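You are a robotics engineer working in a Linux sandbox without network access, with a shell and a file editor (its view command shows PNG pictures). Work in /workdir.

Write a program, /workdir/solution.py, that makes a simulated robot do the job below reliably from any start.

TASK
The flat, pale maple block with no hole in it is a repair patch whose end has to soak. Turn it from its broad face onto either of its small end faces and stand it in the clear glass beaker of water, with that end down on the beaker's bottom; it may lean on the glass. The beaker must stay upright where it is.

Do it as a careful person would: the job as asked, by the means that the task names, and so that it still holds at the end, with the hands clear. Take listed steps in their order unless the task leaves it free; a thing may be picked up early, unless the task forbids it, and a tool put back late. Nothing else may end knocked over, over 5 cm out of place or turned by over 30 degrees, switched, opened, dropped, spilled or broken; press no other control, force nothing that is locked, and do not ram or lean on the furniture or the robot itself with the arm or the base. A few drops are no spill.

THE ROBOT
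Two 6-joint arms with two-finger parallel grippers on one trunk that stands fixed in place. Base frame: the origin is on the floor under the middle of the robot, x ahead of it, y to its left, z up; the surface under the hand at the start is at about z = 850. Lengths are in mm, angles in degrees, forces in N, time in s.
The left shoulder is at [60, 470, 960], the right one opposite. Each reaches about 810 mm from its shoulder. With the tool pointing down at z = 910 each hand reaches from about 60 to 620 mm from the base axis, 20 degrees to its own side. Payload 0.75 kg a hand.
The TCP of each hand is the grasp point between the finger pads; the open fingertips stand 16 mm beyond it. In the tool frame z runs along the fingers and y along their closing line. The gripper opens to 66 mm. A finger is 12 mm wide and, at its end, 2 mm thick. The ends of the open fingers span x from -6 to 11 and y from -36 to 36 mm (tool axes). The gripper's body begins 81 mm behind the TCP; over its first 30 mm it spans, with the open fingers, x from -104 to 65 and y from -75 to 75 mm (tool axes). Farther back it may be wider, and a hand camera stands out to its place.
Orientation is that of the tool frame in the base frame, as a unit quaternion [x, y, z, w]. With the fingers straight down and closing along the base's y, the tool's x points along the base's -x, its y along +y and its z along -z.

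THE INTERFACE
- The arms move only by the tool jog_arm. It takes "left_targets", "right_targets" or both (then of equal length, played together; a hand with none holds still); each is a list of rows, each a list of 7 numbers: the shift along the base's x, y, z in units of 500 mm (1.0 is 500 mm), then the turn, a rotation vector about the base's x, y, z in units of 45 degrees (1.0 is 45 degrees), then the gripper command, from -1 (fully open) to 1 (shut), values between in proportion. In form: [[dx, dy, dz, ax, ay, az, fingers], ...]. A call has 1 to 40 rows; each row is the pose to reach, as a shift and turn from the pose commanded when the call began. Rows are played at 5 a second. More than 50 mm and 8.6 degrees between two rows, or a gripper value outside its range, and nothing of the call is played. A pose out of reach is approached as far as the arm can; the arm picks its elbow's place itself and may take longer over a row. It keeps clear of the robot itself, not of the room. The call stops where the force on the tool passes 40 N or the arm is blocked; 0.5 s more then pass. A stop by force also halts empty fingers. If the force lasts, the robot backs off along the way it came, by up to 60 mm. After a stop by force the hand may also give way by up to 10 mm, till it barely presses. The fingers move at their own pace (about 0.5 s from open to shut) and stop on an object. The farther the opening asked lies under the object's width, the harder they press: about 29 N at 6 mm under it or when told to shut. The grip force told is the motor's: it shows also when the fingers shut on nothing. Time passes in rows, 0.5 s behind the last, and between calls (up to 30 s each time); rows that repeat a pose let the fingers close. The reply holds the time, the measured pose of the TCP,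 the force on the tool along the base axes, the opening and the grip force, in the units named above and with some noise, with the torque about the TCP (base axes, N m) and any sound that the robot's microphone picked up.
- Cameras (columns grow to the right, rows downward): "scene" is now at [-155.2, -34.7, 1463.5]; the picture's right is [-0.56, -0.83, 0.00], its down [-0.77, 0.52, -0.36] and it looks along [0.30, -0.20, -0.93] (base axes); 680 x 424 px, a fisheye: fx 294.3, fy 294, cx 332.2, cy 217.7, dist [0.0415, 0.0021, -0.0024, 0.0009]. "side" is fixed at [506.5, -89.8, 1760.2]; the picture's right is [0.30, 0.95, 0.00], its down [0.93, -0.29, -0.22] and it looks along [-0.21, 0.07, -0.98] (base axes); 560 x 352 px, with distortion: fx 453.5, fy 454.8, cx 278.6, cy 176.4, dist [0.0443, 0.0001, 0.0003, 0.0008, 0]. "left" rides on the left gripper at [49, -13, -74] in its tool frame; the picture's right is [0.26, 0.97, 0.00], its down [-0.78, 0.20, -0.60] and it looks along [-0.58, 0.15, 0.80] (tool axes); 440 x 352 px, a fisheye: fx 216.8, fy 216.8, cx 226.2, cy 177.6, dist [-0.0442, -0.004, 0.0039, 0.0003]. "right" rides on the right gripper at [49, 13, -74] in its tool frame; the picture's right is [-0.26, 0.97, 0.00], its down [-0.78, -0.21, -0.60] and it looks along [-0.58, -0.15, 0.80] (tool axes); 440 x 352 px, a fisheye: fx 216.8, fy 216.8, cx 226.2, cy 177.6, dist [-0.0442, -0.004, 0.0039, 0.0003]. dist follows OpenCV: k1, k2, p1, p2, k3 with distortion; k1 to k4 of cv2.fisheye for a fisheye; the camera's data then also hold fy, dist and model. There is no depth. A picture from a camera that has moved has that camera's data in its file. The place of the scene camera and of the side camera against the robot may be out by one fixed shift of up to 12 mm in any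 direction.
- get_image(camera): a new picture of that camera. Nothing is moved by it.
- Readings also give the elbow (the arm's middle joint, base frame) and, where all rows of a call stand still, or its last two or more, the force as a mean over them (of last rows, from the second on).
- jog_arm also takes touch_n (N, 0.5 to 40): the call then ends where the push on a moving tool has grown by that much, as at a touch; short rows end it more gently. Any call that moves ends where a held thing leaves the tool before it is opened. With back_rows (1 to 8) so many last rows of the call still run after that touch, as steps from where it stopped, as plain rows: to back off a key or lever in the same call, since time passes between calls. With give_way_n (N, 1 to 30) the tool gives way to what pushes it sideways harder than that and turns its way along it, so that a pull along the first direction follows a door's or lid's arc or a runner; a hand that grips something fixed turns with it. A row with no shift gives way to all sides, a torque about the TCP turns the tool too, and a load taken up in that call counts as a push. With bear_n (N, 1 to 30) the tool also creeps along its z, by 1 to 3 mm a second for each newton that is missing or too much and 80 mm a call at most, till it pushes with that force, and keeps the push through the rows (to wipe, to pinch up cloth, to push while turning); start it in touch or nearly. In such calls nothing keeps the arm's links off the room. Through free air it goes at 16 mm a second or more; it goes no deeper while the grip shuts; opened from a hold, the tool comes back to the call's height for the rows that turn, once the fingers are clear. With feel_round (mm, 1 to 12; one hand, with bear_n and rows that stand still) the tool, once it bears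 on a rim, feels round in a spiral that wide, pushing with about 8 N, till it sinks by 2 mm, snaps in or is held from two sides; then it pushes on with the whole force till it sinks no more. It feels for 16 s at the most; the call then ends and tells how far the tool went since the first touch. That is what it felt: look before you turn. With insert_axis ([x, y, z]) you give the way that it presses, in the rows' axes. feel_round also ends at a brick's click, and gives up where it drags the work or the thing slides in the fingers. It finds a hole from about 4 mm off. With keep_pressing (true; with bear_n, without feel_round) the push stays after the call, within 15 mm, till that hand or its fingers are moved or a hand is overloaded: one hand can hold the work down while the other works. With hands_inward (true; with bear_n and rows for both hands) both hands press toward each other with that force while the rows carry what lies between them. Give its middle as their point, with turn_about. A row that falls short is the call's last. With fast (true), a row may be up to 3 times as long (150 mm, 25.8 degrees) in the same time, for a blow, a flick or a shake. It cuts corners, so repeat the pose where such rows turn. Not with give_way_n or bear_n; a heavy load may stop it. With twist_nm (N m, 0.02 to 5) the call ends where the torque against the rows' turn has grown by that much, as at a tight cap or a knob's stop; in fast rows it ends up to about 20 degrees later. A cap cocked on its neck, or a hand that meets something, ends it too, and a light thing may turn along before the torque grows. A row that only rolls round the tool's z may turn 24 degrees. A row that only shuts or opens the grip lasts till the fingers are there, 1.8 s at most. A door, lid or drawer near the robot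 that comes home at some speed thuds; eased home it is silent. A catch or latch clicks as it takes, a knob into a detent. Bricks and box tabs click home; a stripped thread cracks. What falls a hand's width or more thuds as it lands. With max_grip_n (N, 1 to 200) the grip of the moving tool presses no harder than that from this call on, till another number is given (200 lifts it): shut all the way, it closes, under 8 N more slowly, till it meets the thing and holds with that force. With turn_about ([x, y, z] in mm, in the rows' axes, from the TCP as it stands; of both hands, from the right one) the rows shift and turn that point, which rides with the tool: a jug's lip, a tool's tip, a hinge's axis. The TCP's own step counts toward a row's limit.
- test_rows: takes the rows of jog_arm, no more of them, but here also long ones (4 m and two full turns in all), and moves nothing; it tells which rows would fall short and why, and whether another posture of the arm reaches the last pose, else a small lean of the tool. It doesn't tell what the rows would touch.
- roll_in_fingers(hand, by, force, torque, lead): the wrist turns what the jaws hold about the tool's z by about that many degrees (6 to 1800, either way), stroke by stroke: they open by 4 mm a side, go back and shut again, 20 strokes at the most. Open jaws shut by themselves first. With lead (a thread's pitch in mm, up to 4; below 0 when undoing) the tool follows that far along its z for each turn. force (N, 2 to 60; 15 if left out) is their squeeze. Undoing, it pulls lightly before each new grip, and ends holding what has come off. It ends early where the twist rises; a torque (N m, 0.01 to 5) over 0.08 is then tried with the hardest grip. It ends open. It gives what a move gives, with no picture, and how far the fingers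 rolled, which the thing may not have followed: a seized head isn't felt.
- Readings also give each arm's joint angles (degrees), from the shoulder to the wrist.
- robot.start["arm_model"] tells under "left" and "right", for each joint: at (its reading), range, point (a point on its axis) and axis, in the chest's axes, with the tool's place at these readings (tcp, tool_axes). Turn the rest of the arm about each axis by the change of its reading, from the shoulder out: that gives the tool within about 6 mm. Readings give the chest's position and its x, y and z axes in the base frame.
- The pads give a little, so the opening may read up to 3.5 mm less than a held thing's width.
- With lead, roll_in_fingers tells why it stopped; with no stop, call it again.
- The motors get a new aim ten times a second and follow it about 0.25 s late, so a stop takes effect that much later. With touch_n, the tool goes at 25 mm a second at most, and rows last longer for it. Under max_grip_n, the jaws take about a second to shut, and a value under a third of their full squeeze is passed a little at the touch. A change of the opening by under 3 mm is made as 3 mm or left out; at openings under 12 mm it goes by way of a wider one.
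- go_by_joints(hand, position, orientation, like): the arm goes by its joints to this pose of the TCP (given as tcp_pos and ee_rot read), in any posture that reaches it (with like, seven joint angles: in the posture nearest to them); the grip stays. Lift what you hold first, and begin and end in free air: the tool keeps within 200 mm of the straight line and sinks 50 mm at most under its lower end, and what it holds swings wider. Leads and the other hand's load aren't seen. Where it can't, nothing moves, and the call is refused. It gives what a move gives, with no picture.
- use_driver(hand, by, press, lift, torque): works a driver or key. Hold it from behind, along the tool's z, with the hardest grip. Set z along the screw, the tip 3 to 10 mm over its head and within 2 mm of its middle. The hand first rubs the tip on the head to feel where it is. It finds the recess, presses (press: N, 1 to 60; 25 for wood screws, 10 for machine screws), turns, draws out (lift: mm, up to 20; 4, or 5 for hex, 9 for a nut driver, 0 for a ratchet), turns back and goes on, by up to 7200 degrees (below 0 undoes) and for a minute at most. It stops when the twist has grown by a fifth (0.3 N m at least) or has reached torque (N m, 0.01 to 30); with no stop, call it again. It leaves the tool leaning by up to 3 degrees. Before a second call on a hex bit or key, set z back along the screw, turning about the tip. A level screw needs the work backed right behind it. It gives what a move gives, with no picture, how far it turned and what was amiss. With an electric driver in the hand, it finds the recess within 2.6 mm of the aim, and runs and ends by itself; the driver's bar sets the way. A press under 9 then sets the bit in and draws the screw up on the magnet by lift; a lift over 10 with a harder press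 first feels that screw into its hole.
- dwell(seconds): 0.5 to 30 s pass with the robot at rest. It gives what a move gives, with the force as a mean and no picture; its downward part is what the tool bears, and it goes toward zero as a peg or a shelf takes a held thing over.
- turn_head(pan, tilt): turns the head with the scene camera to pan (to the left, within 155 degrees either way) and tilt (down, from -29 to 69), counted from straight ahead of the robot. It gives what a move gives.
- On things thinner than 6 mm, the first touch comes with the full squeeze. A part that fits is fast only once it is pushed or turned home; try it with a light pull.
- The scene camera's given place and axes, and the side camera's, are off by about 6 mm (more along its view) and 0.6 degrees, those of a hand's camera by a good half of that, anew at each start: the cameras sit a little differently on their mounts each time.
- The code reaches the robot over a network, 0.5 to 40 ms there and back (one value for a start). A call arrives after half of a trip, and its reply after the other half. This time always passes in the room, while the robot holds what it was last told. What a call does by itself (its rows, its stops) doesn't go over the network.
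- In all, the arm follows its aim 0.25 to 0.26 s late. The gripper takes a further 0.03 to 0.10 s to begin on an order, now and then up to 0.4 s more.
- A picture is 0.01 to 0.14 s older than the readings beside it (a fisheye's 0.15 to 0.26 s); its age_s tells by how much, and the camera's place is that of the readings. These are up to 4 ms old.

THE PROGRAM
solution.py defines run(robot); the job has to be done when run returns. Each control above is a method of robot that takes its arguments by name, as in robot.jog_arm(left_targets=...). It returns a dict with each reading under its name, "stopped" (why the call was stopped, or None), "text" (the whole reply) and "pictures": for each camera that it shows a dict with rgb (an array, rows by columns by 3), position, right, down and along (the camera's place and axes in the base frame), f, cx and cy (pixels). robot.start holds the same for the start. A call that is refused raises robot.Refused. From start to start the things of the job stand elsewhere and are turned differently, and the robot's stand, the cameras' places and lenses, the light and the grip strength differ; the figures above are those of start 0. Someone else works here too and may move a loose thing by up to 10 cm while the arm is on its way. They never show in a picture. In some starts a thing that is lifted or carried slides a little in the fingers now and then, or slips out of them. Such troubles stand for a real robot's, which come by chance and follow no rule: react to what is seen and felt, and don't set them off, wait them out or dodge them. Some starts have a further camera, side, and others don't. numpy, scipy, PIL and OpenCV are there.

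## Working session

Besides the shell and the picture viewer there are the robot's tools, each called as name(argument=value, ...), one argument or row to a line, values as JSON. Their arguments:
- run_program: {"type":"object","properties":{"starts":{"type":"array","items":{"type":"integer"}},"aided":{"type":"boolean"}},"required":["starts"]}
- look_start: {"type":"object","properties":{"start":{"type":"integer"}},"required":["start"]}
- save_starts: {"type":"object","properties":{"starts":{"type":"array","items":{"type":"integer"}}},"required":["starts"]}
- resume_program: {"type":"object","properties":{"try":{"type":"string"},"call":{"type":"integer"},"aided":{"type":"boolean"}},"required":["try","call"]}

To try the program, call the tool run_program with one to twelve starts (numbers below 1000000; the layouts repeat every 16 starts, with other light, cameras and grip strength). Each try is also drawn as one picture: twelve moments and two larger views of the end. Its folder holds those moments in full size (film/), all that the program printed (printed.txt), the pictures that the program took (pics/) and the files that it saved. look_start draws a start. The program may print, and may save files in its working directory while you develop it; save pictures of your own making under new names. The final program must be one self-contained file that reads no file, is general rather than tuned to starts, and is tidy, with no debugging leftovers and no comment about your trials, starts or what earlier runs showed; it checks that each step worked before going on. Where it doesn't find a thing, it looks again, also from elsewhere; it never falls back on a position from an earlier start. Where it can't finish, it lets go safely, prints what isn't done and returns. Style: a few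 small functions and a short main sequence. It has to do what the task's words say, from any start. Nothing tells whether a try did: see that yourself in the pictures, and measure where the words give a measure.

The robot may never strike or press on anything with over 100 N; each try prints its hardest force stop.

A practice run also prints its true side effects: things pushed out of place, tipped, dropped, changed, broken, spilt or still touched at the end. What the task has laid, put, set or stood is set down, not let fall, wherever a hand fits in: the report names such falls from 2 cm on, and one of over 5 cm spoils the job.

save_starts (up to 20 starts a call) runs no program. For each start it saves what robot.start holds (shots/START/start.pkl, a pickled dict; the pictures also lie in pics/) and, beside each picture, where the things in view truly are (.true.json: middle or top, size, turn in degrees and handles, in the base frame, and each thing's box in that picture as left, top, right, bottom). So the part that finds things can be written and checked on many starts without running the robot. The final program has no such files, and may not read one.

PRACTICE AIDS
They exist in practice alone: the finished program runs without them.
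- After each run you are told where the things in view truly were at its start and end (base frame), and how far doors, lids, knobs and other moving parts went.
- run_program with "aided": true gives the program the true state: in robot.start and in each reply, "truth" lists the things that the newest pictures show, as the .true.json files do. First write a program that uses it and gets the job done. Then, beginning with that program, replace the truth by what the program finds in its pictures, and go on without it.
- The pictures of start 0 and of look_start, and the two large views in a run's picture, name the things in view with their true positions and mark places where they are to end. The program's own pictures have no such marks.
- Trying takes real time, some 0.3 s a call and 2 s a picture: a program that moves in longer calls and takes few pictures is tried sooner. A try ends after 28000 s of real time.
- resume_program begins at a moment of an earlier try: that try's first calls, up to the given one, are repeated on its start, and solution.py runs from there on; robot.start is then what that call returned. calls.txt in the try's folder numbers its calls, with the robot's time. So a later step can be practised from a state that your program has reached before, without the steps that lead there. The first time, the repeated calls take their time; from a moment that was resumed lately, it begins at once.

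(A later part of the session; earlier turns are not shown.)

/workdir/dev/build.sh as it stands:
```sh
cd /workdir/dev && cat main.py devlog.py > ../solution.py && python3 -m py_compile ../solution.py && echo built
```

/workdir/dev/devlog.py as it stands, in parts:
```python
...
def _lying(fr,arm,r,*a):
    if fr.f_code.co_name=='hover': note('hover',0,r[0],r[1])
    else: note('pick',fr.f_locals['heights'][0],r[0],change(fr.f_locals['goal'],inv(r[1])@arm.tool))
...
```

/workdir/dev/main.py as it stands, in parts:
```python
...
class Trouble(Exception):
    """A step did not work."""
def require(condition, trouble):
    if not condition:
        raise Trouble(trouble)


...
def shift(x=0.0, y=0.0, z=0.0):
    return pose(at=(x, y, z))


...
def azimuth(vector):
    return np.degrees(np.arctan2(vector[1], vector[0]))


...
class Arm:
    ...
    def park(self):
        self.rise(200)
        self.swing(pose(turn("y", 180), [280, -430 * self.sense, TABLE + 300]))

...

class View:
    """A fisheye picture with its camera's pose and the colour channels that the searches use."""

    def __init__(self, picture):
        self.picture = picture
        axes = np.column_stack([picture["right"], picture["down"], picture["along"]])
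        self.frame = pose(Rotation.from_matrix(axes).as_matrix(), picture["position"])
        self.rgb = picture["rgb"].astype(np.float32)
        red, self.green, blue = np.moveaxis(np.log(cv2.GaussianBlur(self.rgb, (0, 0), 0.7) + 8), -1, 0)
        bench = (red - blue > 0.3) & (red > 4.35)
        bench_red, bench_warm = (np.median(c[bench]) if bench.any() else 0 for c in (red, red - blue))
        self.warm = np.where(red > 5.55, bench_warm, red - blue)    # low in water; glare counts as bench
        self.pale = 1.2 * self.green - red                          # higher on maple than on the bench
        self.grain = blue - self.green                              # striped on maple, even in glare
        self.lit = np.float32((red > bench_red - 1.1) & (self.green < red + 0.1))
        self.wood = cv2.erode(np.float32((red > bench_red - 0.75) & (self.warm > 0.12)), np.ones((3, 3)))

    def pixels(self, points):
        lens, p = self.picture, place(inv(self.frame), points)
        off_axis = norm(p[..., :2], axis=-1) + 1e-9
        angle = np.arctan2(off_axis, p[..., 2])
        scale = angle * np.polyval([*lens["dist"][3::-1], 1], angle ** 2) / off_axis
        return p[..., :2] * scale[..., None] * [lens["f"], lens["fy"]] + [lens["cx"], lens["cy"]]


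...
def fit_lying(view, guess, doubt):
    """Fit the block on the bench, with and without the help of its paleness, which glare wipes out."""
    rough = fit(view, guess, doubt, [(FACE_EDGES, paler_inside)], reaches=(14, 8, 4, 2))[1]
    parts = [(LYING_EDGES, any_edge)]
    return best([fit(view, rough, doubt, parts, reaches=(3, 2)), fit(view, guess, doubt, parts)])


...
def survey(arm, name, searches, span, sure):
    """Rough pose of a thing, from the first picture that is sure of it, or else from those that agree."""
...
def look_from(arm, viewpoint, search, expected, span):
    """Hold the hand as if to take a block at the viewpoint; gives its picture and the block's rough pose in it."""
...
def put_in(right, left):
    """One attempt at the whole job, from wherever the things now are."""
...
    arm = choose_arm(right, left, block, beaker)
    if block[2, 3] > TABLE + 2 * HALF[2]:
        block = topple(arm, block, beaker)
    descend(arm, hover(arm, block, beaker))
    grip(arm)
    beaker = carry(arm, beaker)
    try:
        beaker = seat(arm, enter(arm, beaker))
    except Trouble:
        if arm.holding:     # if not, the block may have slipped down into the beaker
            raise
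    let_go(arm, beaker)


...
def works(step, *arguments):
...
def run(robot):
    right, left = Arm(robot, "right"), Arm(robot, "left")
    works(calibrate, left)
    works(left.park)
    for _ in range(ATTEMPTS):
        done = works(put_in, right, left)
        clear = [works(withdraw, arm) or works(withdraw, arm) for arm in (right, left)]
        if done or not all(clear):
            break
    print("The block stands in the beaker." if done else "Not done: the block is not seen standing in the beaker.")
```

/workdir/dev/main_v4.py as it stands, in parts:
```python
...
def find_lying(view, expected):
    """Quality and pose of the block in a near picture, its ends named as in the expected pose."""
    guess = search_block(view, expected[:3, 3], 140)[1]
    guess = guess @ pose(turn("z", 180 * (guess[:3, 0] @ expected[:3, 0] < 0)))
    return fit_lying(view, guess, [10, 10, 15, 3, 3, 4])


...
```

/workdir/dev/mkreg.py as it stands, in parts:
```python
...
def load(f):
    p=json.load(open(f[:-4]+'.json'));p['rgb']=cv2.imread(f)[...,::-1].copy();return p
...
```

```bash
cd /workdir/dev && python3 - <<'E'
s=open('main.py').read()
a=s.index('        red, self.green, blue = np.moveaxis(np.log(');b=s.index('    def pixels(self')
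s=s[:a]+'''        logs = np.log(cv2.GaussianBlur(self.rgb, (0, 0), 0.7) + 8)
        red, self.green, blue = np.moveaxis(logs - bench_colour(logs), -1, 0)   # free of the camera's colour cast
        self.warm = np.where(logs[..., 0] > 5.55, 0, red - blue)                # low in water; glare counts as bench
        self.pale = 1.2 * self.green - red                                      # higher on maple than on the bench
        self.grain = blue - self.green                                          # striped on maple, even in glare
        self.lit = np.float32((red > -1.1) & (self.green < red + 0.35))
        self.wood = cv2.erode(np.float32((red > -0.75) & (self.warm > -0.5)), np.ones((3, 3)))

'''+s[b:]
s=s.replace('''class View:
''','''def bench_colour(logs):
    """The usual colour of a picture's brighter and warmer part, which is the bench."""
    bright = logs[logs[..., 0] > np.percentile(logs[..., 0], 92) - 1]
    warmth = bright[:, 0] - bright[:, 2]
    return np.median(bright[warmth > np.percentile(warmth, 75) - 0.3], 0)


class View:
''')
open('main.py','w').write(s)
E
awk 'length>120{print FILENAME": "FNR}' main.py
cat > camstat.py <<'E'
import glob,pickle,os,sys
from main import *
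np.set_printoptions(precision=2,suppress=True,linewidth=170)
C=pickle.load(open('camstat.pkl','rb')) if os.path.exists('camstat.pkl') else {}
for cam in ('right','scene'):
    for f in glob.glob(f'../runs/*/pics/000_{cam}.png')+glob.glob(f'../shots/*/pics/000_{cam}.png'):
        s=int(f.split('start')[-1].split('/')[0] if 'runs' in f else f.split('/')[2])
        if (cam,s) in C: continue
        rgb=cv2.imread(f)[...,::-1].astype(np.float32);logs=np.log(cv2.GaussianBlur(rgb,(0,0),0.7)+8);b=bench_colour(logs)
        m=cv2.erode(np.uint8(norm(logs-b,axis=-1)<0.25),np.ones((5,5)))>0
        g=rgb[...,1];noise=1.48*np.median(np.abs(g-cv2.medianBlur(g,3))[m]+0.2)
        noise=np.mean(np.clip(np.abs(g-cv2.GaussianBlur(g,(0,0),1.0))[m],0,15))
        inside=cv2.erode(np.uint8(cv2.GaussianBlur(rgb.max(-1),(0,0),1)>3),np.ones((15,15)))>0
        gr=lambda sg:np.hypot(*np.gradient(cv2.GaussianBlur(g,(0,0),sg)))
        a,c=gr(0.5),gr(2.5);e=inside&(c>np.percentile(c[inside],97))&(a>=cv2.dilate(a,np.ones((3,3)))*0.9)
        C[cam,s]=(b[0],b[0]-b[2],b[1]-(b[0]+b[2])/2,noise,np.median(a[e]/c[e]))
pickle.dump(C,open('camstat.pkl','wb'))
ran={int(d.split('start')[1]) for d in glob.glob('../runs/0*') if int(d.split('/')[2][:3])>=30}
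for cam in ('right','scene'):
    K=[s for c,s in C if c==cam];A=np.array([C[cam,s] for s in K]);print(cam,len(K))
    for j,n in enumerate(('red','warm','green','noise','sharp')):
        o=np.argsort(A[:,j]);f=lambda i:f"{K[i]}{'*'*(K[i] in ran)}:{A[i,j]:.2f}"
        print(' ',n,' '.join(map(f,o[:6])),'| med %.2f |'%np.median(A[:,j]),' '.join(map(f,o[-6:])))
E
python3 camstat.py
```

```text
right 317
  red 160*:5.05 153:5.08 369*:5.13 50:5.13 17:5.16 67:5.17 | med 5.39 | 147:5.56 175*:5.56 2023*:5.56 123:5.56 40*:5.57 9:5.57
  warm 369*:0.21 2022*:0.29 183*:0.31 28:0.43 92:0.44 188*:0.44 | med 0.64 | 187*:0.78 3:0.79 155:0.79 197*:0.79 4:0.79 105:0.82
  green 172*:-0.01 2022*:0.02 90:0.04 144:0.04 192*:0.04 2038*:0.04 | med 0.08 | 123:0.11 308*:0.11 101:0.11 127:0.11 40*:0.13 369*:0.14
  noise 34:0.79 315*:0.80 328*:0.81 37:0.81 119:0.82 88:0.84 | med 1.26 | 149:1.80 223*:1.81 101:1.88 98:1.89 134:1.93 76:1.98
  sharp 312*:2.08 366*:2.11 328*:2.11 315*:2.13 65:2.16 120:2.16 | med 2.78 | 118:3.35 98:3.35 68:3.36 212*:3.37 62:3.38 342*:3.39
scene 317
  red 169:4.56 311*:4.57 217*:4.58 52:4.61 99:4.61 87:4.62 | med 5.18 | 351*:5.43 164:5.44 215*:5.44 126:5.46 2020*:5.47 113:5.49
  warm 64:0.17 208*:0.17 52:0.18 362*:0.18 360*:0.19 203*:0.20 | med 0.62 | 20:0.79 48:0.80 368*:0.82 140:0.83 304*:0.83 2012*:0.92
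  green 90:0.00 72:0.00 125:0.00 189*:0.01 1015*:0.01 1018*:0.01 | med 0.07 | 62:0.10 33:0.11 2028*:0.11 75:0.11 81:0.12 196*:0.12
  noise 58:0.44 117:0.45 1014*:0.45 217*:0.45 227*:0.45 354*:0.47 | med 1.34 | 359*:1.99 78:1.99 340*:2.01 4:2.02 1:2.11 1019*:2.11
  sharp 222*:2.68 355*:2.70 300*:2.71 86:2.71 79:2.71 313*:2.72 | med 3.08 | 138:3.55 123:3.56 310*:3.60 321*:3.62 88:3.66 21:3.69
```

save_starts(
  starts=[400,401,402,403,404,405,406,407,408,409,410,411,412,413,414,415,416,417,418,419],
)

```text
shots/400: start.pkl, pics/000_scene.true.json, pics/000_right.true.json, pics/000_left.true.json, pics/000_side.true.json
shots/401: start.pkl, pics/000_scene.true.json, pics/000_right.true.json, pics/000_left.true.json, pics/000_side.true.json
shots/402: start.pkl, pics/000_scene.true.json, pics/000_right.true.json, pics/000_left.true.json, pics/000_side.true.json
shots/403: start.pkl, pics/000_scene.true.json, pics/000_right.true.json, pics/000_left.true.json, pics/000_side.true.json
shots/404: start.pkl, pics/000_scene.true.json, pics/000_right.true.json, pics/000_left.true.json, pics/000_side.true.json
shots/405: start.pkl, pics/000_scene.true.json, pics/000_right.true.json, pics/000_left.true.json, pics/000_side.true.json
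shots/406: start.pkl, pics/000_scene.true.json, pics/000_right.true.json, pics/000_left.true.json, pics/000_side.true.json
shots/407: start.pkl, pics/000_scene.true.json, pics/000_right.true.json, pics/000_left.true.json, pics/000_side.true.json
shots/408: start.pkl, pics/000_scene.true.json, pics/000_right.true.json, pics/000_left.true.json, pics/000_side.true.json
shots/409: start.pkl, pics/000_scene.true.json, pics/000_right.true.json, pics/000_left.true.json, pics/000_side.true.json
shots/410: start.pkl, pics/000_scene.true.json, pics/000_right.true.json, pics/000_left.true.json, pics/000_side.true.json
shots/411: start.pkl, pics/000_scene.true.json, pics/000_right.true.json, pics/000_left.true.json, pics/000_side.true.json
shots/412: start.pkl, pics/000_scene.true.json, pics/000_right.true.json, pics/000_left.true.json, pics/000_side.true.json
shots/413: start.pkl, pics/000_scene.true.json, pics/000_right.true.json, pics/000_left.true.json, pics/000_side.true.json
shots/414: start.pkl, pics/000_scene.true.json, pics/000_right.true.json, pics/000_left.true.json, pics/000_side.true.json
shots/415: start.pkl, pics/000_scene.true.json, pics/000_right.true.json, pics/000_left.true.json, pics/000_side.true.json
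shots/416: start.pkl, pics/000_scene.true.json, pics/000_right.true.json, pics/000_left.true.json, pics/000_side.true.json
shots/417: start.pkl, pics/000_scene.true.json, pics/000_right.true.json, pics/000_left.true.json, pics/000_side.true.json
shots/418: start.pkl, pics/000_scene.true.json, pics/000_right.true.json, pics/000_left.true.json, pics/000_side.true.json
shots/419: start.pkl, pics/000_scene.true.json, pics/000_right.true.json, pics/000_left.true.json, pics/000_side.true.json
```

```bash
cd /workdir/dev; cat > t87.py <<'E'
import glob,json,pickle
from main import *
np.set_printoptions(precision=2,suppress=True,linewidth=170)
def est(logs,pb,pw):
    bright = logs[logs[..., 0] > np.percentile(logs[..., 0], 92) - pb]
    warmth = bright[:, 0] - bright[:, 2]
    b=np.median(bright[warmth > np.percentile(warmth, pw) - 0.3], 0);return b[0],b[0]-b[2]
G={}
rng=np.random.default_rng(0)
fs=[f for f in sorted(glob.glob('../runs/0[34]*/pics/*.png')) if 'side' not in f]
for f in fs:
    cam=f.split('_')[-1][:-4];first='/000_' in f
    if cam=='scene':
        al=json.load(open(f[:-4]+'.json'))['along'];key='scene start' if first else f'scene {round(azimuth(al)/10)*10}'
        if key=='scene 0' and rng.random()>0.4: continue
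    else:
        key=cam+' start'*first
        if not first and cam=='right' and rng.random()>0.1: continue
    logs=np.log(cv2.GaussianBlur(cv2.imread(f)[...,::-1].astype(np.float32),(0,0),0.7)+8)
    G.setdefault(key,[]).append([x for pb,pw in ((1,75),(1,85),(1,92),(0.7,75),(0.7,85)) for x in est(logs,pb,pw)])
for k,R in sorted(G.items()): print(k,len(R));print(np.percentile(R,[0,3,50,97,100],axis=0))
E
python3 t87.py
```

```text
left 230
[[5.04 0.28 5.   0.48 4.67 0.49 5.11 0.45 5.1  0.47]
 [5.13 0.56 5.13 0.57 5.09 0.58 5.21 0.56 5.19 0.56]
 [5.35 0.66 5.35 0.67 5.34 0.68 5.37 0.65 5.37 0.66]
 [5.55 0.77 5.56 0.77 5.55 0.81 5.56 0.77 5.56 0.77]
 [5.57 0.81 5.57 0.82 5.57 0.94 5.57 0.81 5.57 0.81]]
left start 162
[[5.16 0.45 5.16 0.47 5.16 0.47 5.17 0.43 5.17 0.43]
 [5.2  0.51 5.2  0.51 5.2  0.51 5.22 0.49 5.22 0.5 ]
 [5.38 0.64 5.38 0.64 5.36 0.65 5.39 0.63 5.39 0.63]
 [5.56 0.77 5.56 0.77 5.53 0.79 5.56 0.77 5.56 0.77]
 [5.57 0.82 5.57 0.82 5.57 1.04 5.57 0.81 5.57 0.82]]
right 454
[[4.98 0.19 4.84 0.19 4.68 0.19 5.04 0.19 4.9  0.19]
 [5.09 0.5  5.07 0.5  4.99 0.51 5.11 0.5  5.11 0.5 ]
 [5.33 0.66 5.32 0.67 5.29 0.68 5.36 0.66 5.35 0.66]
 [5.54 0.81 5.54 0.82 5.53 0.84 5.55 0.8  5.55 0.81]
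 [5.57 0.85 5.57 1.03 5.57 1.09 5.57 0.85 5.57 1.09]]
right start 162
[[5.05 0.21 5.05 0.21 5.05 0.21 5.06 0.2  5.06 0.2 ]
 [5.19 0.48 5.18 0.48 5.18 0.48 5.19 0.47 5.19 0.47]
 [5.39 0.63 5.4  0.63 5.4  0.64 5.4  0.63 5.4  0.63]
 [5.54 0.74 5.56 0.75 5.55 0.75 5.56 0.74 5.56 0.74]
 [5.57 0.79 5.57 0.79 5.57 0.79 5.57 0.79 5.57 0.79]]
scene -20 134
[[5.08 0.46 5.09 0.59 5.09 0.6  5.11 0.56 5.11 0.57]
 [5.16 0.59 5.16 0.6  5.15 0.62 5.19 0.59 5.19 0.59]
 [5.31 0.67 5.33 0.7  5.33 0.71 5.35 0.68 5.35 0.69]
 [5.47 0.76 5.46 0.76 5.45 0.8  5.48 0.75 5.48 0.76]
 [5.47 0.77 5.47 0.77 5.46 0.84 5.48 0.76 5.48 0.76]]
scene 0 350
[[5.04 0.51 5.04 0.51 5.04 0.53 5.07 0.5  5.07 0.5 ]
 [5.11 0.57 5.1  0.58 5.08 0.6  5.14 0.57 5.13 0.57]
 [5.29 0.68 5.29 0.69 5.27 0.71 5.32 0.68 5.31 0.68]
 [5.45 0.78 5.45 0.78 5.43 0.8  5.47 0.77 5.47 0.77]
 [5.47 0.92 5.49 0.92 5.48 0.94 5.52 0.92 5.51 0.92]]
scene 20 128
[[5.16 0.58 5.16 0.58 5.14 0.6  5.19 0.56 5.19 0.56]
 [5.16 0.6  5.16 0.6  5.15 0.62 5.19 0.59 5.19 0.59]
 [5.34 0.68 5.34 0.7  5.33 0.71 5.36 0.67 5.36 0.68]
 [5.47 0.76 5.46 0.76 5.46 0.77 5.48 0.75 5.48 0.76]
 [5.47 0.76 5.47 0.78 5.47 0.79 5.49 0.76 5.49 0.77]]
scene start 162
[[4.57 0.17 4.98 0.5  5.   0.5  4.62 0.21 5.02 0.5 ]
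 [4.7  0.22 5.08 0.55 5.06 0.56 4.96 0.35 5.1  0.53]
 [5.17 0.6  5.28 0.67 5.27 0.68 5.3  0.66 5.31 0.67]
 [5.41 0.76 5.48 0.78 5.48 0.79 5.5  0.78 5.49 0.78]
 [5.47 0.92 5.52 0.93 5.5  0.94 5.51 0.92 5.53 0.93]]
```

```bash
cd /workdir/dev; sed -i 's/np.percentile(warmth, 75)/np.percentile(warmth, 80)/' main.py; sh build.sh; python3 camstat.py | head -6
```

```text
built
right 337
  red 160*:5.05 153:5.08 369*:5.13 50:5.13 17:5.16 67:5.17 | med 5.39 | 175*:5.56 2023*:5.56 123:5.56 40*:5.57 9:5.57 418:5.57
  warm 369*:0.21 2022*:0.29 183*:0.31 28:0.43 92:0.44 188*:0.44 | med 0.64 | 187*:0.78 3:0.79 155:0.79 197*:0.79 4:0.79 105:0.82
  green 172*:-0.01 2022*:0.02 90:0.04 144:0.04 192*:0.04 2038*:0.04 | med 0.08 | 308*:0.11 101:0.11 127:0.11 418:0.12 40*:0.13 369*:0.14
  noise 34:0.79 315*:0.80 328*:0.81 37:0.81 119:0.82 88:0.84 | med 1.26 | 417:1.85 101:1.88 98:1.89 134:1.93 415:1.94 76:1.98
  sharp 312*:2.08 366*:2.11 328*:2.11 315*:2.13 65:2.16 120:2.16 | med 2.79 | 98:3.35 68:3.36 212*:3.37 62:3.38 342*:3.39 406:3.42
```

run_program(
  starts=[369,76,134,98,153,50,105,9,123,172,90,183],
)

```text
start 369: the program ran to its end; ended at 211 s after 111 calls; force stops 0; side effects: none; picture: runs/051_start369/film.png
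truly, at the start (base frame, mm): maple repair patch middle [395.0, -110.0, 856.0], turned 84.0 degrees; lab beaker middle [376.0, 80.0, 897.0], turned 74.0 degrees
truly, at the end (base frame, mm): maple repair patch middle [378.0, 84.0, 909.0], turned 76.0 degrees; lab beaker middle [375.0, 82.0, 897.0], turned 73.0 degrees
Trouble: stopped in row 7 (right hand): the held thing left the tool; the commanded pose is now the measured one.
Trouble: stopped in row 7 (right hand): the held thing left the tool; the commanded pose is now the measured one.
Trouble: stopped in row 6 (right hand): the held thing left the tool; the commanded pose is now the measured one.
The block stands in the beaker.

start 76: the program ran to its end; ended at 184 s after 95 calls; force stops 0; side effects: none; picture: runs/051_start76/film.png
truly, at the start (base frame, mm): maple repair patch middle [353.0, -69.0, 856.0], turned 174.0 degrees; lab beaker middle [493.0, 127.0, 897.0], turned 28.0 degrees
truly, at the end (base frame, mm): maple repair patch middle [494.0, 130.0, 909.0], turned -156.0 degrees; lab beaker middle [493.0, 130.0, 897.0], turned 22.0 degrees
Trouble: the block has moved.
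Trouble: stopped in row 8 (right hand): the held thing left the tool; the commanded pose is now the measured one.
The block stands in the beaker.

start 134: the program ran to its end; ended at 88 s after 47 calls; force stops 0; side effects: none; picture: runs/051_start134/film.png
truly, at the start (base frame, mm): maple repair patch middle [530.0, -62.0, 856.0], turned 30.0 degrees; lab beaker middle [349.0, -8.0, 897.0], turned 21.0 degrees
truly, at the end (base frame, mm): maple repair patch middle [348.0, -10.0, 909.0], turned -78.0 degrees; lab beaker middle [347.0, -11.0, 897.0], turned 22.0 degrees
The block stands in the beaker.

start 98: the program ran to its end; ended at 87 s after 47 calls; force stops 0; side effects: none; picture: runs/051_start98/film.png
truly, at the start (base frame, mm): maple repair patch middle [323.0, -94.0, 856.0], turned 178.0 degrees; lab beaker middle [425.0, 91.0, 897.0], turned 70.0 degrees
truly, at the end (base frame, mm): maple repair patch middle [424.0, 96.0, 909.0], turned -106.0 degrees; lab beaker middle [424.0, 93.0, 897.0], turned 76.0 degrees
The block stands in the beaker.

start 153: the program ran to its end; ended at 92 s after 45 calls; force stops 0; side effects: none; picture: runs/051_start153/film.png
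truly, at the start (base frame, mm): maple repair patch middle [438.0, -141.0, 856.0], turned -103.0 degrees; lab beaker middle [431.0, 44.0, 897.0], turned 137.0 degrees
truly, at the end (base frame, mm): maple repair patch middle [431.0, 44.0, 909.0], turned 45.0 degrees; lab beaker middle [432.0, 42.0, 897.0], turned 137.0 degrees
The block stands in the beaker.

start 50: the program ran to its end; ended at 85 s after 45 calls; force stops 0; side effects: none; picture: runs/051_start50/film.png
truly, at the start (base frame, mm): maple repair patch middle [323.0, -94.0, 856.0], turned 178.0 degrees; lab beaker middle [425.0, 91.0, 897.0], turned 70.0 degrees
truly, at the end (base frame, mm): maple repair patch middle [422.0, 98.0, 909.0], turned 165.0 degrees; lab beaker middle [422.0, 94.0, 897.0], turned 75.0 degrees
The block stands in the beaker.

start 105: the program ran to its end; ended at 92 s after 45 calls; force stops 0; side effects: none; picture: runs/051_start105/film.png
truly, at the start (base frame, mm): maple repair patch middle [438.0, -141.0, 856.0], turned -103.0 degrees; lab beaker middle [431.0, 44.0, 897.0], turned 138.0 degrees
truly, at the end (base frame, mm): maple repair patch middle [431.0, 45.0, 909.0], turned -169.0 degrees; lab beaker middle [432.0, 44.0, 897.0], turned 137.0 degrees
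The block stands in the beaker.

start 9: the program ran to its end; ended at 97 s after 49 calls; force stops 0; side effects: none; picture: runs/051_start9/film.png
truly, at the start (base frame, mm): maple repair patch middle [438.0, -141.0, 856.0], turned -103.0 degrees; lab beaker middle [431.0, 44.0, 897.0], turned 137.0 degrees
truly, at the end (base frame, mm): maple repair patch middle [431.0, 45.0, 909.0], turned -167.0 degrees; lab beaker middle [431.0, 44.0, 897.0], turned 138.0 degrees
The block stands in the beaker.

start 123: the program ran to its end; ended at 88 s after 47 calls; force stops 0; side effects: none; picture: runs/051_start123/film.png
truly, at the start (base frame, mm): maple repair patch middle [291.0, -203.0, 856.0], turned -55.0 degrees; lab beaker middle [391.0, 49.0, 897.0], turned 92.0 degrees
truly, at the end (base frame, mm): maple repair patch middle [387.0, 51.0, 909.0], turned 97.0 degrees; lab beaker middle [387.0, 48.0, 897.0], turned 96.0 degrees
The block stands in the beaker.

start 172: the program ran to its end; ended at 120 s after 65 calls; force stops 0; side effects: none; picture: runs/051_start172/film.png
truly, at the start (base frame, mm): maple repair patch middle [353.0, -69.0, 856.0], turned 174.0 degrees; lab beaker middle [493.0, 127.0, 897.0], turned 28.0 degrees
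truly, at the end (base frame, mm): maple repair patch middle [496.0, 129.0, 909.0], turned -155.0 degrees; lab beaker middle [494.0, 127.0, 897.0], turned 28.0 degrees
Trouble: the block has moved.
The block stands in the beaker.

start 90: the program ran to its end; ended at 126 s after 63 calls; force stops 0; side effects: none; picture: runs/051_start90/film.png
truly, at the start (base frame, mm): maple repair patch middle [380.0, -109.0, 856.0], turned -100.0 degrees; lab beaker middle [420.0, 15.0, 897.0], turned -143.0 degrees
truly, at the end (base frame, mm): maple repair patch middle [418.0, 10.0, 909.0], turned 9.0 degrees; lab beaker middle [419.0, 11.0, 897.0], turned -141.0 degrees
Trouble: the block has moved.
The block stands in the beaker.

start 183: the program ran to its end; ended at 88 s after 46 calls; force stops 0; side effects: none; picture: runs/051_start183/film.png
truly, at the start (base frame, mm): maple repair patch middle [511.0, -171.0, 856.0], turned -135.0 degrees; lab beaker middle [328.0, 22.0, 897.0], turned 136.0 degrees
truly, at the end (base frame, mm): maple repair patch middle [329.0, 21.0, 909.0], turned -75.0 degrees; lab beaker middle [330.0, 20.0, 897.0], turned 135.0 degrees
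The block stands in the beaker.
```

```bash
cd /workdir/dev && python3 - <<'E'
s=open('main.py').read()
a='''    works(left.park)
''';assert s.count(a)==1;s=s.replace(a,'')
a='''    beaker = survey(right, "beaker"''';assert s.count(a)==1;s=s.replace(a,'    left.park()\n'+a)
open('main.py','w').write(s)
E
cp main.py main_v12.py; cp main.py ../solution.py; awk 'length>120{print FILENAME": "FNR}' main.py; wc -l main.py; grep -n "open(\|truth\|pickle\|import\|print" main.py; sed -n '277,305p;572,700p' main.py; sed -n '838,$p' main.py
python3 - <<'E'
import ast,re
s=open('/workdir/solution.py').read();t=ast.parse(s)
names=[n.name for n in ast.walk(t) if isinstance(n,(ast.FunctionDef,ast.ClassDef))]+[x.id for n in t.body if isinstance(n,ast.Assign) for tg in n.targets for x in ast.walk(tg) if isinstance(x,ast.Name)]
print('unused',[n for n in names if len(re.findall(r'\b'+n+r'\b',s))<2])
E
```

```text
894 main.py
7:import cv2
8:import numpy as np
9:from numpy.linalg import inv, norm
10:from scipy.optimize import least_squares
11:from scipy.spatial.transform import Rotation
882:        print(f"Trouble: {trouble}.")
894:    print("The block stands in the beaker." if done else "Not done: the block is not seen standing in the beaker.")
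# ---------------------------------------------------------------- pictures

def bench_colour(logs):
    """The usual colour of a picture's brighter and warmer part, which is the bench."""
    bright = logs[logs[..., 0] > np.percentile(logs[..., 0], 92) - 1]
    warmth = bright[:, 0] - bright[:, 2]
    return np.median(bright[warmth > np.percentile(warmth, 80) - 0.3], 0)


class View:
    """A fisheye picture with its camera's pose and the colour channels that the searches use."""

    def __init__(self, picture):
        self.picture = picture
        axes = np.column_stack([picture["right"], picture["down"], picture["along"]])
        self.frame = pose(Rotation.from_matrix(axes).as_matrix(), picture["position"])
        self.rgb = picture["rgb"].astype(np.float32)
        logs = np.log(cv2.GaussianBlur(self.rgb, (0, 0), 0.7) + 8)
        red, self.green, blue = np.moveaxis(logs - bench_colour(logs), -1, 0)   # free of the camera's colour cast
        self.warm = np.where(logs[..., 0] > 5.55, 0, red - blue)                # low in water; glare counts as bench
        self.pale = 1.2 * self.green - red                                      # higher on maple than on the bench
        self.grain = blue - self.green                                          # striped on maple, even in glare
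        self.lit = np.float32((red > -1.1) & (self.green < red + 0.35))
        self.wood = cv2.erode(np.float32((red > -0.75) & (self.warm > -0.5)), np.ones((3, 3)))

    def pixels(self, points):
        lens, p = self.picture, place(inv(self.frame), points)
        off_axis = norm(p[..., :2], axis=-1) + 1e-9
        angle = np.arctan2(off_axis, p[..., 2])

def overviews(arm):
    """Pictures of the workplace: by the head's camera, again with the arm aside, then by the hand's."""
    for pan, tilt in (0, 50), (-20, 60), (20, 60):
        arm.robot.turn_head(pan=pan, tilt=tilt)
        yield View(arm.robot.get_image(camera="scene")["pictures"]["scene"])
        arm.park()
    arm.swing(LOOKOUT)
    yield arm.look()


def survey(arm, name, searches, span, sure):
    """Rough pose of a thing, from the first picture that is sure of it, or else from those that agree."""
    def support(frame):
        return sum(score for score, other in found if norm((other - frame)[:3, 3] / [30, 30, 10]) < 1)

    found = []
    for view in overviews(arm):
        found += [search(view, WORKPLACE, span) for search in searches]
        if best(found)[0] > sure:
            return best(found)[1]
    score, frame = best((support(frame), frame) for _, frame in found)
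    require(score > sure, f"the {name} is not in sight")
    return frame


def scope(arm, tool, beaker):
    """The lesser of the arm's ease in coming down to this pose and the gripper's distance from the beaker there."""
    hull = place(inv(beaker) @ tool, GRIPPER)
    room = np.maximum(norm(hull[:, :2], axis=1) - RIM_R, hull[:, 2] - RIM_Z).min()
    return min(arm.ease(tool, shift(z=60) @ tool), room)


def choose_end(arm, block, beaker):
    """The block's pose counted from the end that the arm takes with most scope and least swivel."""
    def merit(end):
        return min(scope(arm, end @ GRASP, beaker), 25) - norm(change(arm.tool, end @ GRASP)[3:]) / 30

    return max(block, block @ pose(turn("z", 180)), key=merit)


def grasp_scope(arm, block, beaker):
    return scope(arm, choose_end(arm, block, beaker) @ GRASP, beaker)


def choose_arm(right, left, block, beaker):
    """The right arm, unless only the left one can take the block where it is."""
    if grasp_scope(right, block, beaker) <= 10 < grasp_scope(left, block, beaker):
        right.park()
        return left
    return right


def choose_way(arm, block, beaker, ways):
    """The shift of the block that leaves most scope to take it, of those that do not lead toward the brink."""
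    safe = [way for way in ways if way[0] > min(-15, BRINK + HALF[0] - block[0, 3])]
    return max(safe, key=lambda way: grasp_scope(arm, pose(at=way) @ block, beaker))


def calibrate(arm):
    """Find how the hand's camera sits, from the picture that shows the open fingers best."""
    view = arm.look()
    quality, tool = fit_fingers(view, arm.tool, arm.width)
    if quality > arm.mount_quality:
        arm.mount, arm.mount_quality = inv(tool) @ view.frame, quality
    require(arm.mount is not None, "the fingers are not seen")


def look_from(arm, viewpoint, search, expected, span):
    """Hold the hand as if to take a block at the viewpoint; gives its picture and the block's rough pose in it."""
    arm.swing(arm.within_reach(viewpoint @ GRASP))
    calibrate(arm)
    view = arm.look()
    guess = search(view, expected[:3, 3], span)[1]
    return view, guess @ pose(turn("z", 180 * (guess[:3, 0] @ expected[:3, 0] < 0)))


def shove(arm, point, way, force, beaker):
    """Put the shut fingertips down at a point and slide them this way, pressing down with this force."""
    touches = [pose(turn("ZY", [arm.sense * heading, 180 - lean]), point) @ shift(z=-17)
               for heading in range(0, 121, 10) for lean in (20, 35)]
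    slide = pose(at=way)
    merit, touch = best((min(scope(arm, tool, beaker), scope(arm, slide @ tool, beaker)), tool) for tool in touches)
    require(merit > 5, "the block is out of reach")
    arm.swing(arm.within_reach(shift(z=140) @ touch))
    arm.fingers(SHUT)
    arm.line(touch)
    arm.press(force, slide)
    arm.rise(150)
    arm.fingers(OPEN)


def drag(arm, block, beaker):
    """Slide the block away from the beaker, to where it can be taken; gives that place."""
    away = azimuth(block[:3, 3] - beaker[:3, 3])
    way = choose_way(arm, block, beaker, [turn("z", away + angle) @ [100, 0, 0] for angle in range(-90, 91, 30)])
    shove(arm, block[:3, 3] + [0, 0, HALF[2]], way, 8, beaker)
    return pose(at=way) @ block


def topple(arm, block, beaker):
    """Push the block over from its long narrow side; gives the place where it falls."""
    expected = choose_end(arm, block, beaker)
    view, block = look_from(arm, expected @ shift(x=-40, z=140), search_on_side, expected, 50)
    quality, _ = fit(view, block, [10, 10, 10, 2, 2, 4], [(side_edges(), any_edge)])
    require(quality > 0.62, "the block is not where it was seen")
    flat, across = shift(z=HALF[2] - HALF[1]) @ block, (HALF[1] + HALF[2]) * block[:3, 1]
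    way = choose_way(arm, flat, beaker, [across, -across])
    shove(arm, block[:3, 3] - 1.5 * way + [0, 0, 10], 2.4 * way, 0, beaker)
    return pose(at=way) @ flat


def hover(arm, block, beaker):
    """Come over the block and find it with the hand's camera; drag it clear if it cannot be taken where it lies."""
    for _ in range(4):
        expected = choose_end(arm, block, beaker)
        view, guess = look_from(arm, expected @ shift(x=-25, z=130), search_flat, expected, 140)
        quality, block = fit_lying(view, guess, [10, 10, 15, 3, 3, 4])
        require(quality > 0.64 and block[2, 2] > 0.97, "the block is not where it was seen")
        off, block = change(expected, block), arm.level(block)
        if norm(off[:2]) < 45 and abs(off[5]) < 25 and scope(arm, block @ GRASP, beaker) > 10:
            return block
        if grasp_scope(arm, block, beaker) <= 10:
            block = drag(arm, block, beaker)
    raise Trouble("the block does not lie where it can be taken")


def descend(arm, block):
    """Lower the open fingers round the block's end, looking at every step."""
    for rise in 25, 20, 25:
        arm.line(arm.within_reach(shift(z=rise) @ arm.tool))
        if gap_below(arm, beaker) < 4.7:
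            return
    raise Trouble("the block is not seen on the beaker's bottom")


# ---------------------------------------------------------------- the job

def put_in(right, left):
    """One attempt at the whole job, from wherever the things now are."""
    left.park()
    beaker = survey(right, "beaker", [search_beaker], span=300, sure=0.4)
    block = survey(right, "block", [search_flat, search_on_side], span=420, sure=0.7)
    arm = choose_arm(right, left, block, beaker)
    if block[2, 3] > TABLE + 2 * HALF[2]:
        block = topple(arm, block, beaker)
    descend(arm, hover(arm, block, beaker))
    grip(arm)
    beaker = carry(arm, beaker)
    try:
        beaker = seat(arm, enter(arm, beaker))
    except Trouble:
        if arm.holding:     # if not, the block may have slipped down into the beaker
            raise
    let_go(arm, beaker)


def withdraw(arm):
    """Take the hand aside, after laying a block that is still in it back where it was taken."""
    if arm.holding:
        arm.rise(230)
        arm.swing(arm.within_reach(shift(z=150) @ arm.source))
        arm.line(shift(z=20) @ arm.source)
        arm.line(arm.source)
    arm.fingers(OPEN)
    arm.park()


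def works(step, *arguments):
    try:
        step(*arguments)
        return True
    except Trouble as trouble:
        print(f"Trouble: {trouble}.")
        return False


def run(robot):
    right, left = Arm(robot, "right"), Arm(robot, "left")
    works(calibrate, left)
    for _ in range(ATTEMPTS):
        done = works(put_in, right, left)
        clear = [works(withdraw, arm) or works(withdraw, arm) for arm in (right, left)]
        if done or not all(clear):
            break
    print("The block stands in the beaker." if done else "Not done: the block is not seen standing in the beaker.")
unused ['run']
```

```bash
cd /workdir/dev; python3 - <<'E'
import pickle,numpy as np
S,H=pickle.load(open('reg.pkl','rb'));O=pickle.load(open('r86_hover,peek.pkl','rb'))
P=[h for h in H if h[1]=='peek']
for h,r in sorted(zip(P,O['peek','none','v1']),key=lambda x:x[1][3])[:10]: print(h[0],round(h[4],2),np.round(r[1:],2))
E
cd ../runs; cat 03[0-9]*/printed.txt 04*/printed.txt 05*/printed.txt | grep Trouble | sed 's/row [0-9]*//' | sort | uniq -c; grep -l "beaker is not where" */printed.txt
```

```text
034_start210 0.05 [ 0.24 72.47  0.23 67.53]
026_start52 0.33 [0.2  7.21 0.33 0.23]
026_start48 0.35 [0.52 4.47 0.37 0.88]
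026_start51 0.31 [0.52 2.83 0.38 7.  ]
026_start54 0.37 [0.67 2.83 0.39 0.81]
026_start60 0.81 [ 0.38 12.65  0.42 40.4 ]
031_start205 0.47 [0.82 4.   0.46 0.07]
026_start63 0.46 [ 0.49 10.77  0.46  0.78]
049_start363 0.53 [0.92 0.   0.53 0.27]
049_start361 0.54 [0.97 2.83 0.53 0.04]
      1     raise Trouble(trouble)
      1 <run_path>.Trouble: stopped in  (left hand): the force on the tool passed its limit at 40 N (the readings are from after the stop); the commanded pose is now the measured one
      6 Trouble: a move was refused ( steps farther than a row can; nothing moved).
      1 Trouble: stopped in  (left hand): the held thing left the tool; the commanded pose is now the measured one.
     31 Trouble: stopped in  (right hand): the held thing left the tool; the commanded pose is now the measured one.
      2 Trouble: the beaker is not where it was seen.
     27 Trouble: the block has moved.
      9 Trouble: the block is not in sight.
      1 Trouble: the block is not seen on the beaker's bottom.
     29 Trouble: the block is not where it was seen.
      9 Trouble: the block is out of reach.
026_start48/printed.txt
026_start51/printed.txt
026_start52/printed.txt
026_start54/printed.txt
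034_start210/printed.txt
```

```bash
cd /workdir/runs; grep -c "was refused" */printed.txt | grep -v ":0"; grep -c "block is not where" */printed.txt | grep -v ":0"; grep -B8 -A6 "beaker is not where" 034_start210/notes.txt | cut -c1-150
```

```text
033_start166/printed.txt:6
026_start52/printed.txt:3
026_start54/printed.txt:7
031_start204/printed.txt:8
039_start2019/printed.txt:5
041_start306/printed.txt:4
041_start307/printed.txt:3
041_start308/printed.txt:3
046_start326/printed.txt:5
046_start331/printed.txt:1
049_start369/printed.txt:15
  [look 9 t=100.1 w=66.0]
pick 14 0.89 [-0.   0.6 -0.1 -0.4 -0.   0.1]
  [look 10 t=102.1 w=66.0]
pick 0 0.87 [ 0.8  0.5 -1.2  0.4 -0.2 -0.1]
  [look 11 t=118.3 w=59.0]
held 0.83 [-0.5 -0.1 -1.   0.1  0.8  0. ]
search_beaker 0.21 [358. -48.]
peek 0 0.05 [355.3 -47.9 846.9   0.1  -0.5   6.8]
trouble the beaker is not where it was seen 118.30 [ 254.6 -153.5 1088.4]
search_beaker 0.33 [432.  90.]
search_beaker 0.35 [430.  84.]
search_beaker 0.38 [428.  90.]
  [look 12 t=169.4 w=66.0]
search_beaker 0.40 [ 268. -154.]
search_block 1.01 [ 315.4 -174.5]
--
  [look 17 t=191.7 w=66.0]
pick 14 0.90 [ 0.3  0.2 -0.2 -0.2 -0.2  0.2]
  [look 18 t=193.7 w=66.0]
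pick 0 0.85 [ 1.6  0.6  0.7  0.4  0.  -0.2]
  [look 19 t=209.9 w=59.0]
held 0.89 [-2.2 -0.2 -0.4  0.2  0.8  0.2]
search_beaker 0.23 [358. -48.]
peek 0 0.06 [357.3 -50.2 840.4   0.    0.6   6.6]
trouble the beaker is not where it was seen 209.90 [ 255.6 -155.8 1086.7]
search_beaker 0.36 [430.  86.]
search_beaker 0.38 [434.  86.]
search_beaker 0.40 [428.  88.]
  [look 20 t=261.4 w=66.0]
search_beaker 0.32 [ 268. -152.]
search_block 1.00 [ 313.5 -174.1]
```

```bash
cd /workdir/dev && python3 - <<'E'
s=open('main.py').read()
def rep(a,b):
    global s
    assert s.count(a)==1,(a,s.count(a))
    s=s.replace(a,b)
rep('''def hover(arm, block, beaker):''','''def find_lying(arm, expected):
    """The block's pose by the hand's camera, which looks again from elsewhere if it does not see it."""
    for viewpoint in shift(-25, 0, 130), shift(-55, 25, 140), shift(0, -25, 155):
        view, guess = look_from(arm, expected @ viewpoint, search_flat, expected, 140)
        quality, block = fit_lying(view, guess, [10, 10, 15, 3, 3, 4])
        if quality > 0.64 and block[2, 2] > 0.97:
            return block
    raise Trouble("the block is not where it was seen")


def hover(arm, block, beaker):''')
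rep('''        view, guess = look_from(arm, expected @ shift(x=-25, z=130), search_flat, expected, 140)
        quality, block = fit_lying(view, guess, [10, 10, 15, 3, 3, 4])
        require(quality > 0.64 and block[2, 2] > 0.97, "the block is not where it was seen")
''','''        block = find_lying(arm, expected)
''')
open('main.py','w').write(s)
t=s.replace('for viewpoint in shift(-25, 0, 130), shift(-55, 25, 140), shift(0, -25, 155):','for viewpoint in [[shift(-55, 25, 140), shift(0, -25, 155)][int(arm.robot.start["right_tcp_pos"][0]*10)%2]]:\n        print(viewpoint[:3,3])')
d=open('devlog.py').read().replace("fr.f_code.co_name=='hover'","fr.f_code.co_name=='find_lying'")
open('devlog.py','w').write(d)
open('../solution.py','w').write(t+d)
E
python3 -m py_compile ../solution.py && echo ok
```

```text
ok
```

run_program(
  starts=[400,401,403,404,405,406,407,408,411,413,415,418],
)

```text
start 400: the program ran to its end; ended at 87 s after 45 calls; force stops 0; side effects: none; picture: runs/052_start400/film.png
truly, at the start (base frame, mm): maple repair patch middle [368.0, -114.0, 856.0], turned -30.0 degrees; lab beaker middle [530.0, -28.0, 897.0], turned 76.0 degrees
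truly, at the end (base frame, mm): maple repair patch middle [528.0, -26.0, 909.0], turned -107.0 degrees; lab beaker middle [528.0, -27.0, 897.0], turned 75.0 degrees
[-55.  25. 140.]
The block stands in the beaker.

start 401: the program ran to its end; ended at 104 s after 49 calls; force stops 0; side effects: none; picture: runs/052_start401/film.png
truly, at the start (base frame, mm): maple repair patch middle [395.0, -110.0, 856.0], turned 84.0 degrees; lab beaker middle [376.0, 80.0, 897.0], turned 74.0 degrees
truly, at the end (base frame, mm): maple repair patch middle [377.0, 85.0, 909.0], turned 70.0 degrees; lab beaker middle [376.0, 83.0, 897.0], turned 68.0 degrees
[  0. -25. 155.]
The block stands in the beaker.

start 403: the program ran to its end; ended at 271 s after 157 calls; force stops 0; side effects: none; picture: runs/052_start403/film.png
truly, at the start (base frame, mm): maple repair patch middle [414.0, -118.0, 856.0], turned -42.0 degrees; lab beaker middle [446.0, 165.0, 897.0], turned -77.0 degrees
truly, at the end (base frame, mm): maple repair patch middle [447.0, 160.0, 909.0], turned 75.0 degrees; lab beaker middle [447.0, 164.0, 897.0], turned -81.0 degrees
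[-55.  25. 140.]
Trouble: stopped in row 7 (right hand): the held thing left the tool; the commanded pose is now the measured one.
[-55.  25. 140.]
Trouble: stopped in row 7 (right hand): the held thing left the tool; the commanded pose is now the measured one.
[-55.  25. 140.]
Trouble: stopped in row 8 (right hand): the held thing left the tool; the commanded pose is now the measured one.
[-55.  25. 140.]
Trouble: the block has moved.
[-55.  25. 140.]
The block stands in the beaker.

start 404: the program ran to its end; ended at 146 s after 71 calls; force stops 0; side effects: none; picture: runs/052_start404/film.png
truly, at the start (base frame, mm): maple repair patch middle [433.0, -62.0, 856.0], turned -157.0 degrees; lab beaker middle [308.0, 73.0, 897.0], turned 177.0 degrees
truly, at the end (base frame, mm): maple repair patch middle [303.0, 72.0, 909.0], turned -71.0 degrees; lab beaker middle [304.0, 73.0, 897.0], turned -177.0 degrees
[-55.  25. 140.]
Trouble: the block has moved.
[-55.  25. 140.]
[-55.  25. 140.]
The block stands in the beaker.

start 405: the program ran to its end; ended at 123 s after 64 calls; force stops 0; side effects: none; picture: runs/052_start405/film.png
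truly, at the start (base frame, mm): maple repair patch middle [384.0, -139.0, 856.0], turned 120.0 degrees; lab beaker middle [450.0, 106.0, 897.0], turned -141.0 degrees
truly, at the end (base frame, mm): maple repair patch middle [449.0, 108.0, 909.0], turned 22.0 degrees; lab beaker middle [450.0, 107.0, 897.0], turned -138.0 degrees
[-55.  25. 140.]
Trouble: the block has moved.
[-55.  25. 140.]
The block stands in the beaker.

start 406: the program ran to its end; ended at 86 s after 45 calls; force stops 0; side effects: none; picture: runs/052_start406/film.png
truly, at the start (base frame, mm): maple repair patch middle [530.0, -62.0, 856.0], turned 30.0 degrees; lab beaker middle [349.0, -8.0, 897.0], turned 21.0 degrees
truly, at the end (base frame, mm): maple repair patch middle [351.0, -8.0, 909.0], turned 108.0 degrees; lab beaker middle [349.0, -8.0, 897.0], turned 22.0 degrees
[-55.  25. 140.]
The block stands in the beaker.

start 407: the program ran to its end; ended at 88 s after 45 calls; force stops 0; side effects: none; picture: runs/052_start407/film.png
truly, at the start (base frame, mm): maple repair patch middle [511.0, -171.0, 856.0], turned -135.0 degrees; lab beaker middle [328.0, 22.0, 897.0], turned 136.0 degrees
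truly, at the end (base frame, mm): maple repair patch middle [326.0, 21.0, 909.0], turned 109.0 degrees; lab beaker middle [327.0, 19.0, 897.0], turned 136.0 degrees
[  0. -25. 155.]
The block stands in the beaker.

start 408: the program ran to its end; ended at 120 s after 64 calls; force stops 0; side effects: none; picture: runs/052_start408/film.png
truly, at the start (base frame, mm): maple repair patch middle [386.0, -119.0, 856.0], turned 28.0 degrees; lab beaker middle [423.0, 125.0, 897.0], turned -125.0 degrees
truly, at the end (base frame, mm): maple repair patch middle [423.0, 123.0, 909.0], turned 80.0 degrees; lab beaker middle [424.0, 126.0, 897.0], turned -125.0 degrees
[  0. -25. 155.]
Trouble: the block has moved.
[  0. -25. 155.]
The block stands in the beaker.

start 411: the program ran to its end; ended at 85 s after 47 calls; force stops 0; side effects: none; picture: runs/052_start411/film.png
truly, at the start (base frame, mm): maple repair patch middle [291.0, -203.0, 856.0], turned -55.0 degrees; lab beaker middle [391.0, 49.0, 897.0], turned 92.0 degrees
truly, at the end (base frame, mm): maple repair patch middle [390.0, 51.0, 909.0], turned 101.0 degrees; lab beaker middle [390.0, 48.0, 897.0], turned 91.0 degrees
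[-55.  25. 140.]
The block stands in the beaker.

start 413: the program ran to its end; ended at 96 s after 53 calls; force stops 0; side effects: none; picture: runs/052_start413/film.png
truly, at the start (base frame, mm): maple repair patch middle [354.0, -193.0, 856.0], turned 21.0 degrees; lab beaker middle [365.0, 7.0, 897.0], turned 166.0 degrees
truly, at the end (base frame, mm): maple repair patch middle [365.0, 7.0, 909.0], turned -180.0 degrees; lab beaker middle [367.0, 7.0, 897.0], turned 168.0 degrees
[-55.  25. 140.]
The block stands in the beaker.

start 415: the program ran to its end; ended at 95 s after 45 calls; force stops 0; side effects: none; picture: runs/052_start415/film.png
truly, at the start (base frame, mm): maple repair patch middle [266.0, -105.0, 856.0], turned -105.0 degrees; lab beaker middle [372.0, 133.0, 897.0], turned -122.0 degrees
truly, at the end (base frame, mm): maple repair patch middle [375.0, 130.0, 909.0], turned 52.0 degrees; lab beaker middle [375.0, 130.0, 897.0], turned -129.0 degrees
[-55.  25. 140.]
The block stands in the beaker.

start 418: the program ran to its end; ended at 117 s after 73 calls; force stops 0; side effects: none; picture: runs/052_start418/film.png
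truly, at the start (base frame, mm): maple repair patch middle [323.0, -94.0, 856.0], turned 178.0 degrees; lab beaker middle [425.0, 91.0, 897.0], turned 70.0 degrees
truly, at the end (base frame, mm): maple repair patch middle [423.0, 100.0, 909.0], turned -103.0 degrees; lab beaker middle [423.0, 96.0, 897.0], turned 79.0 degrees
[-55.  25. 140.]
The block stands in the beaker.
```

```bash
cd /workdir/dev && cp main.py main_v13.py && cp main.py ../solution.py && cmp main.py ../solution.py && awk 'length>120{print FILENAME": "FNR}' ../solution.py; grep -n "truth\|pickle\|open(" ../solution.py; ls ../runs ../shots | grep -c "30[0-9][0-9]"
```

```text
0
```

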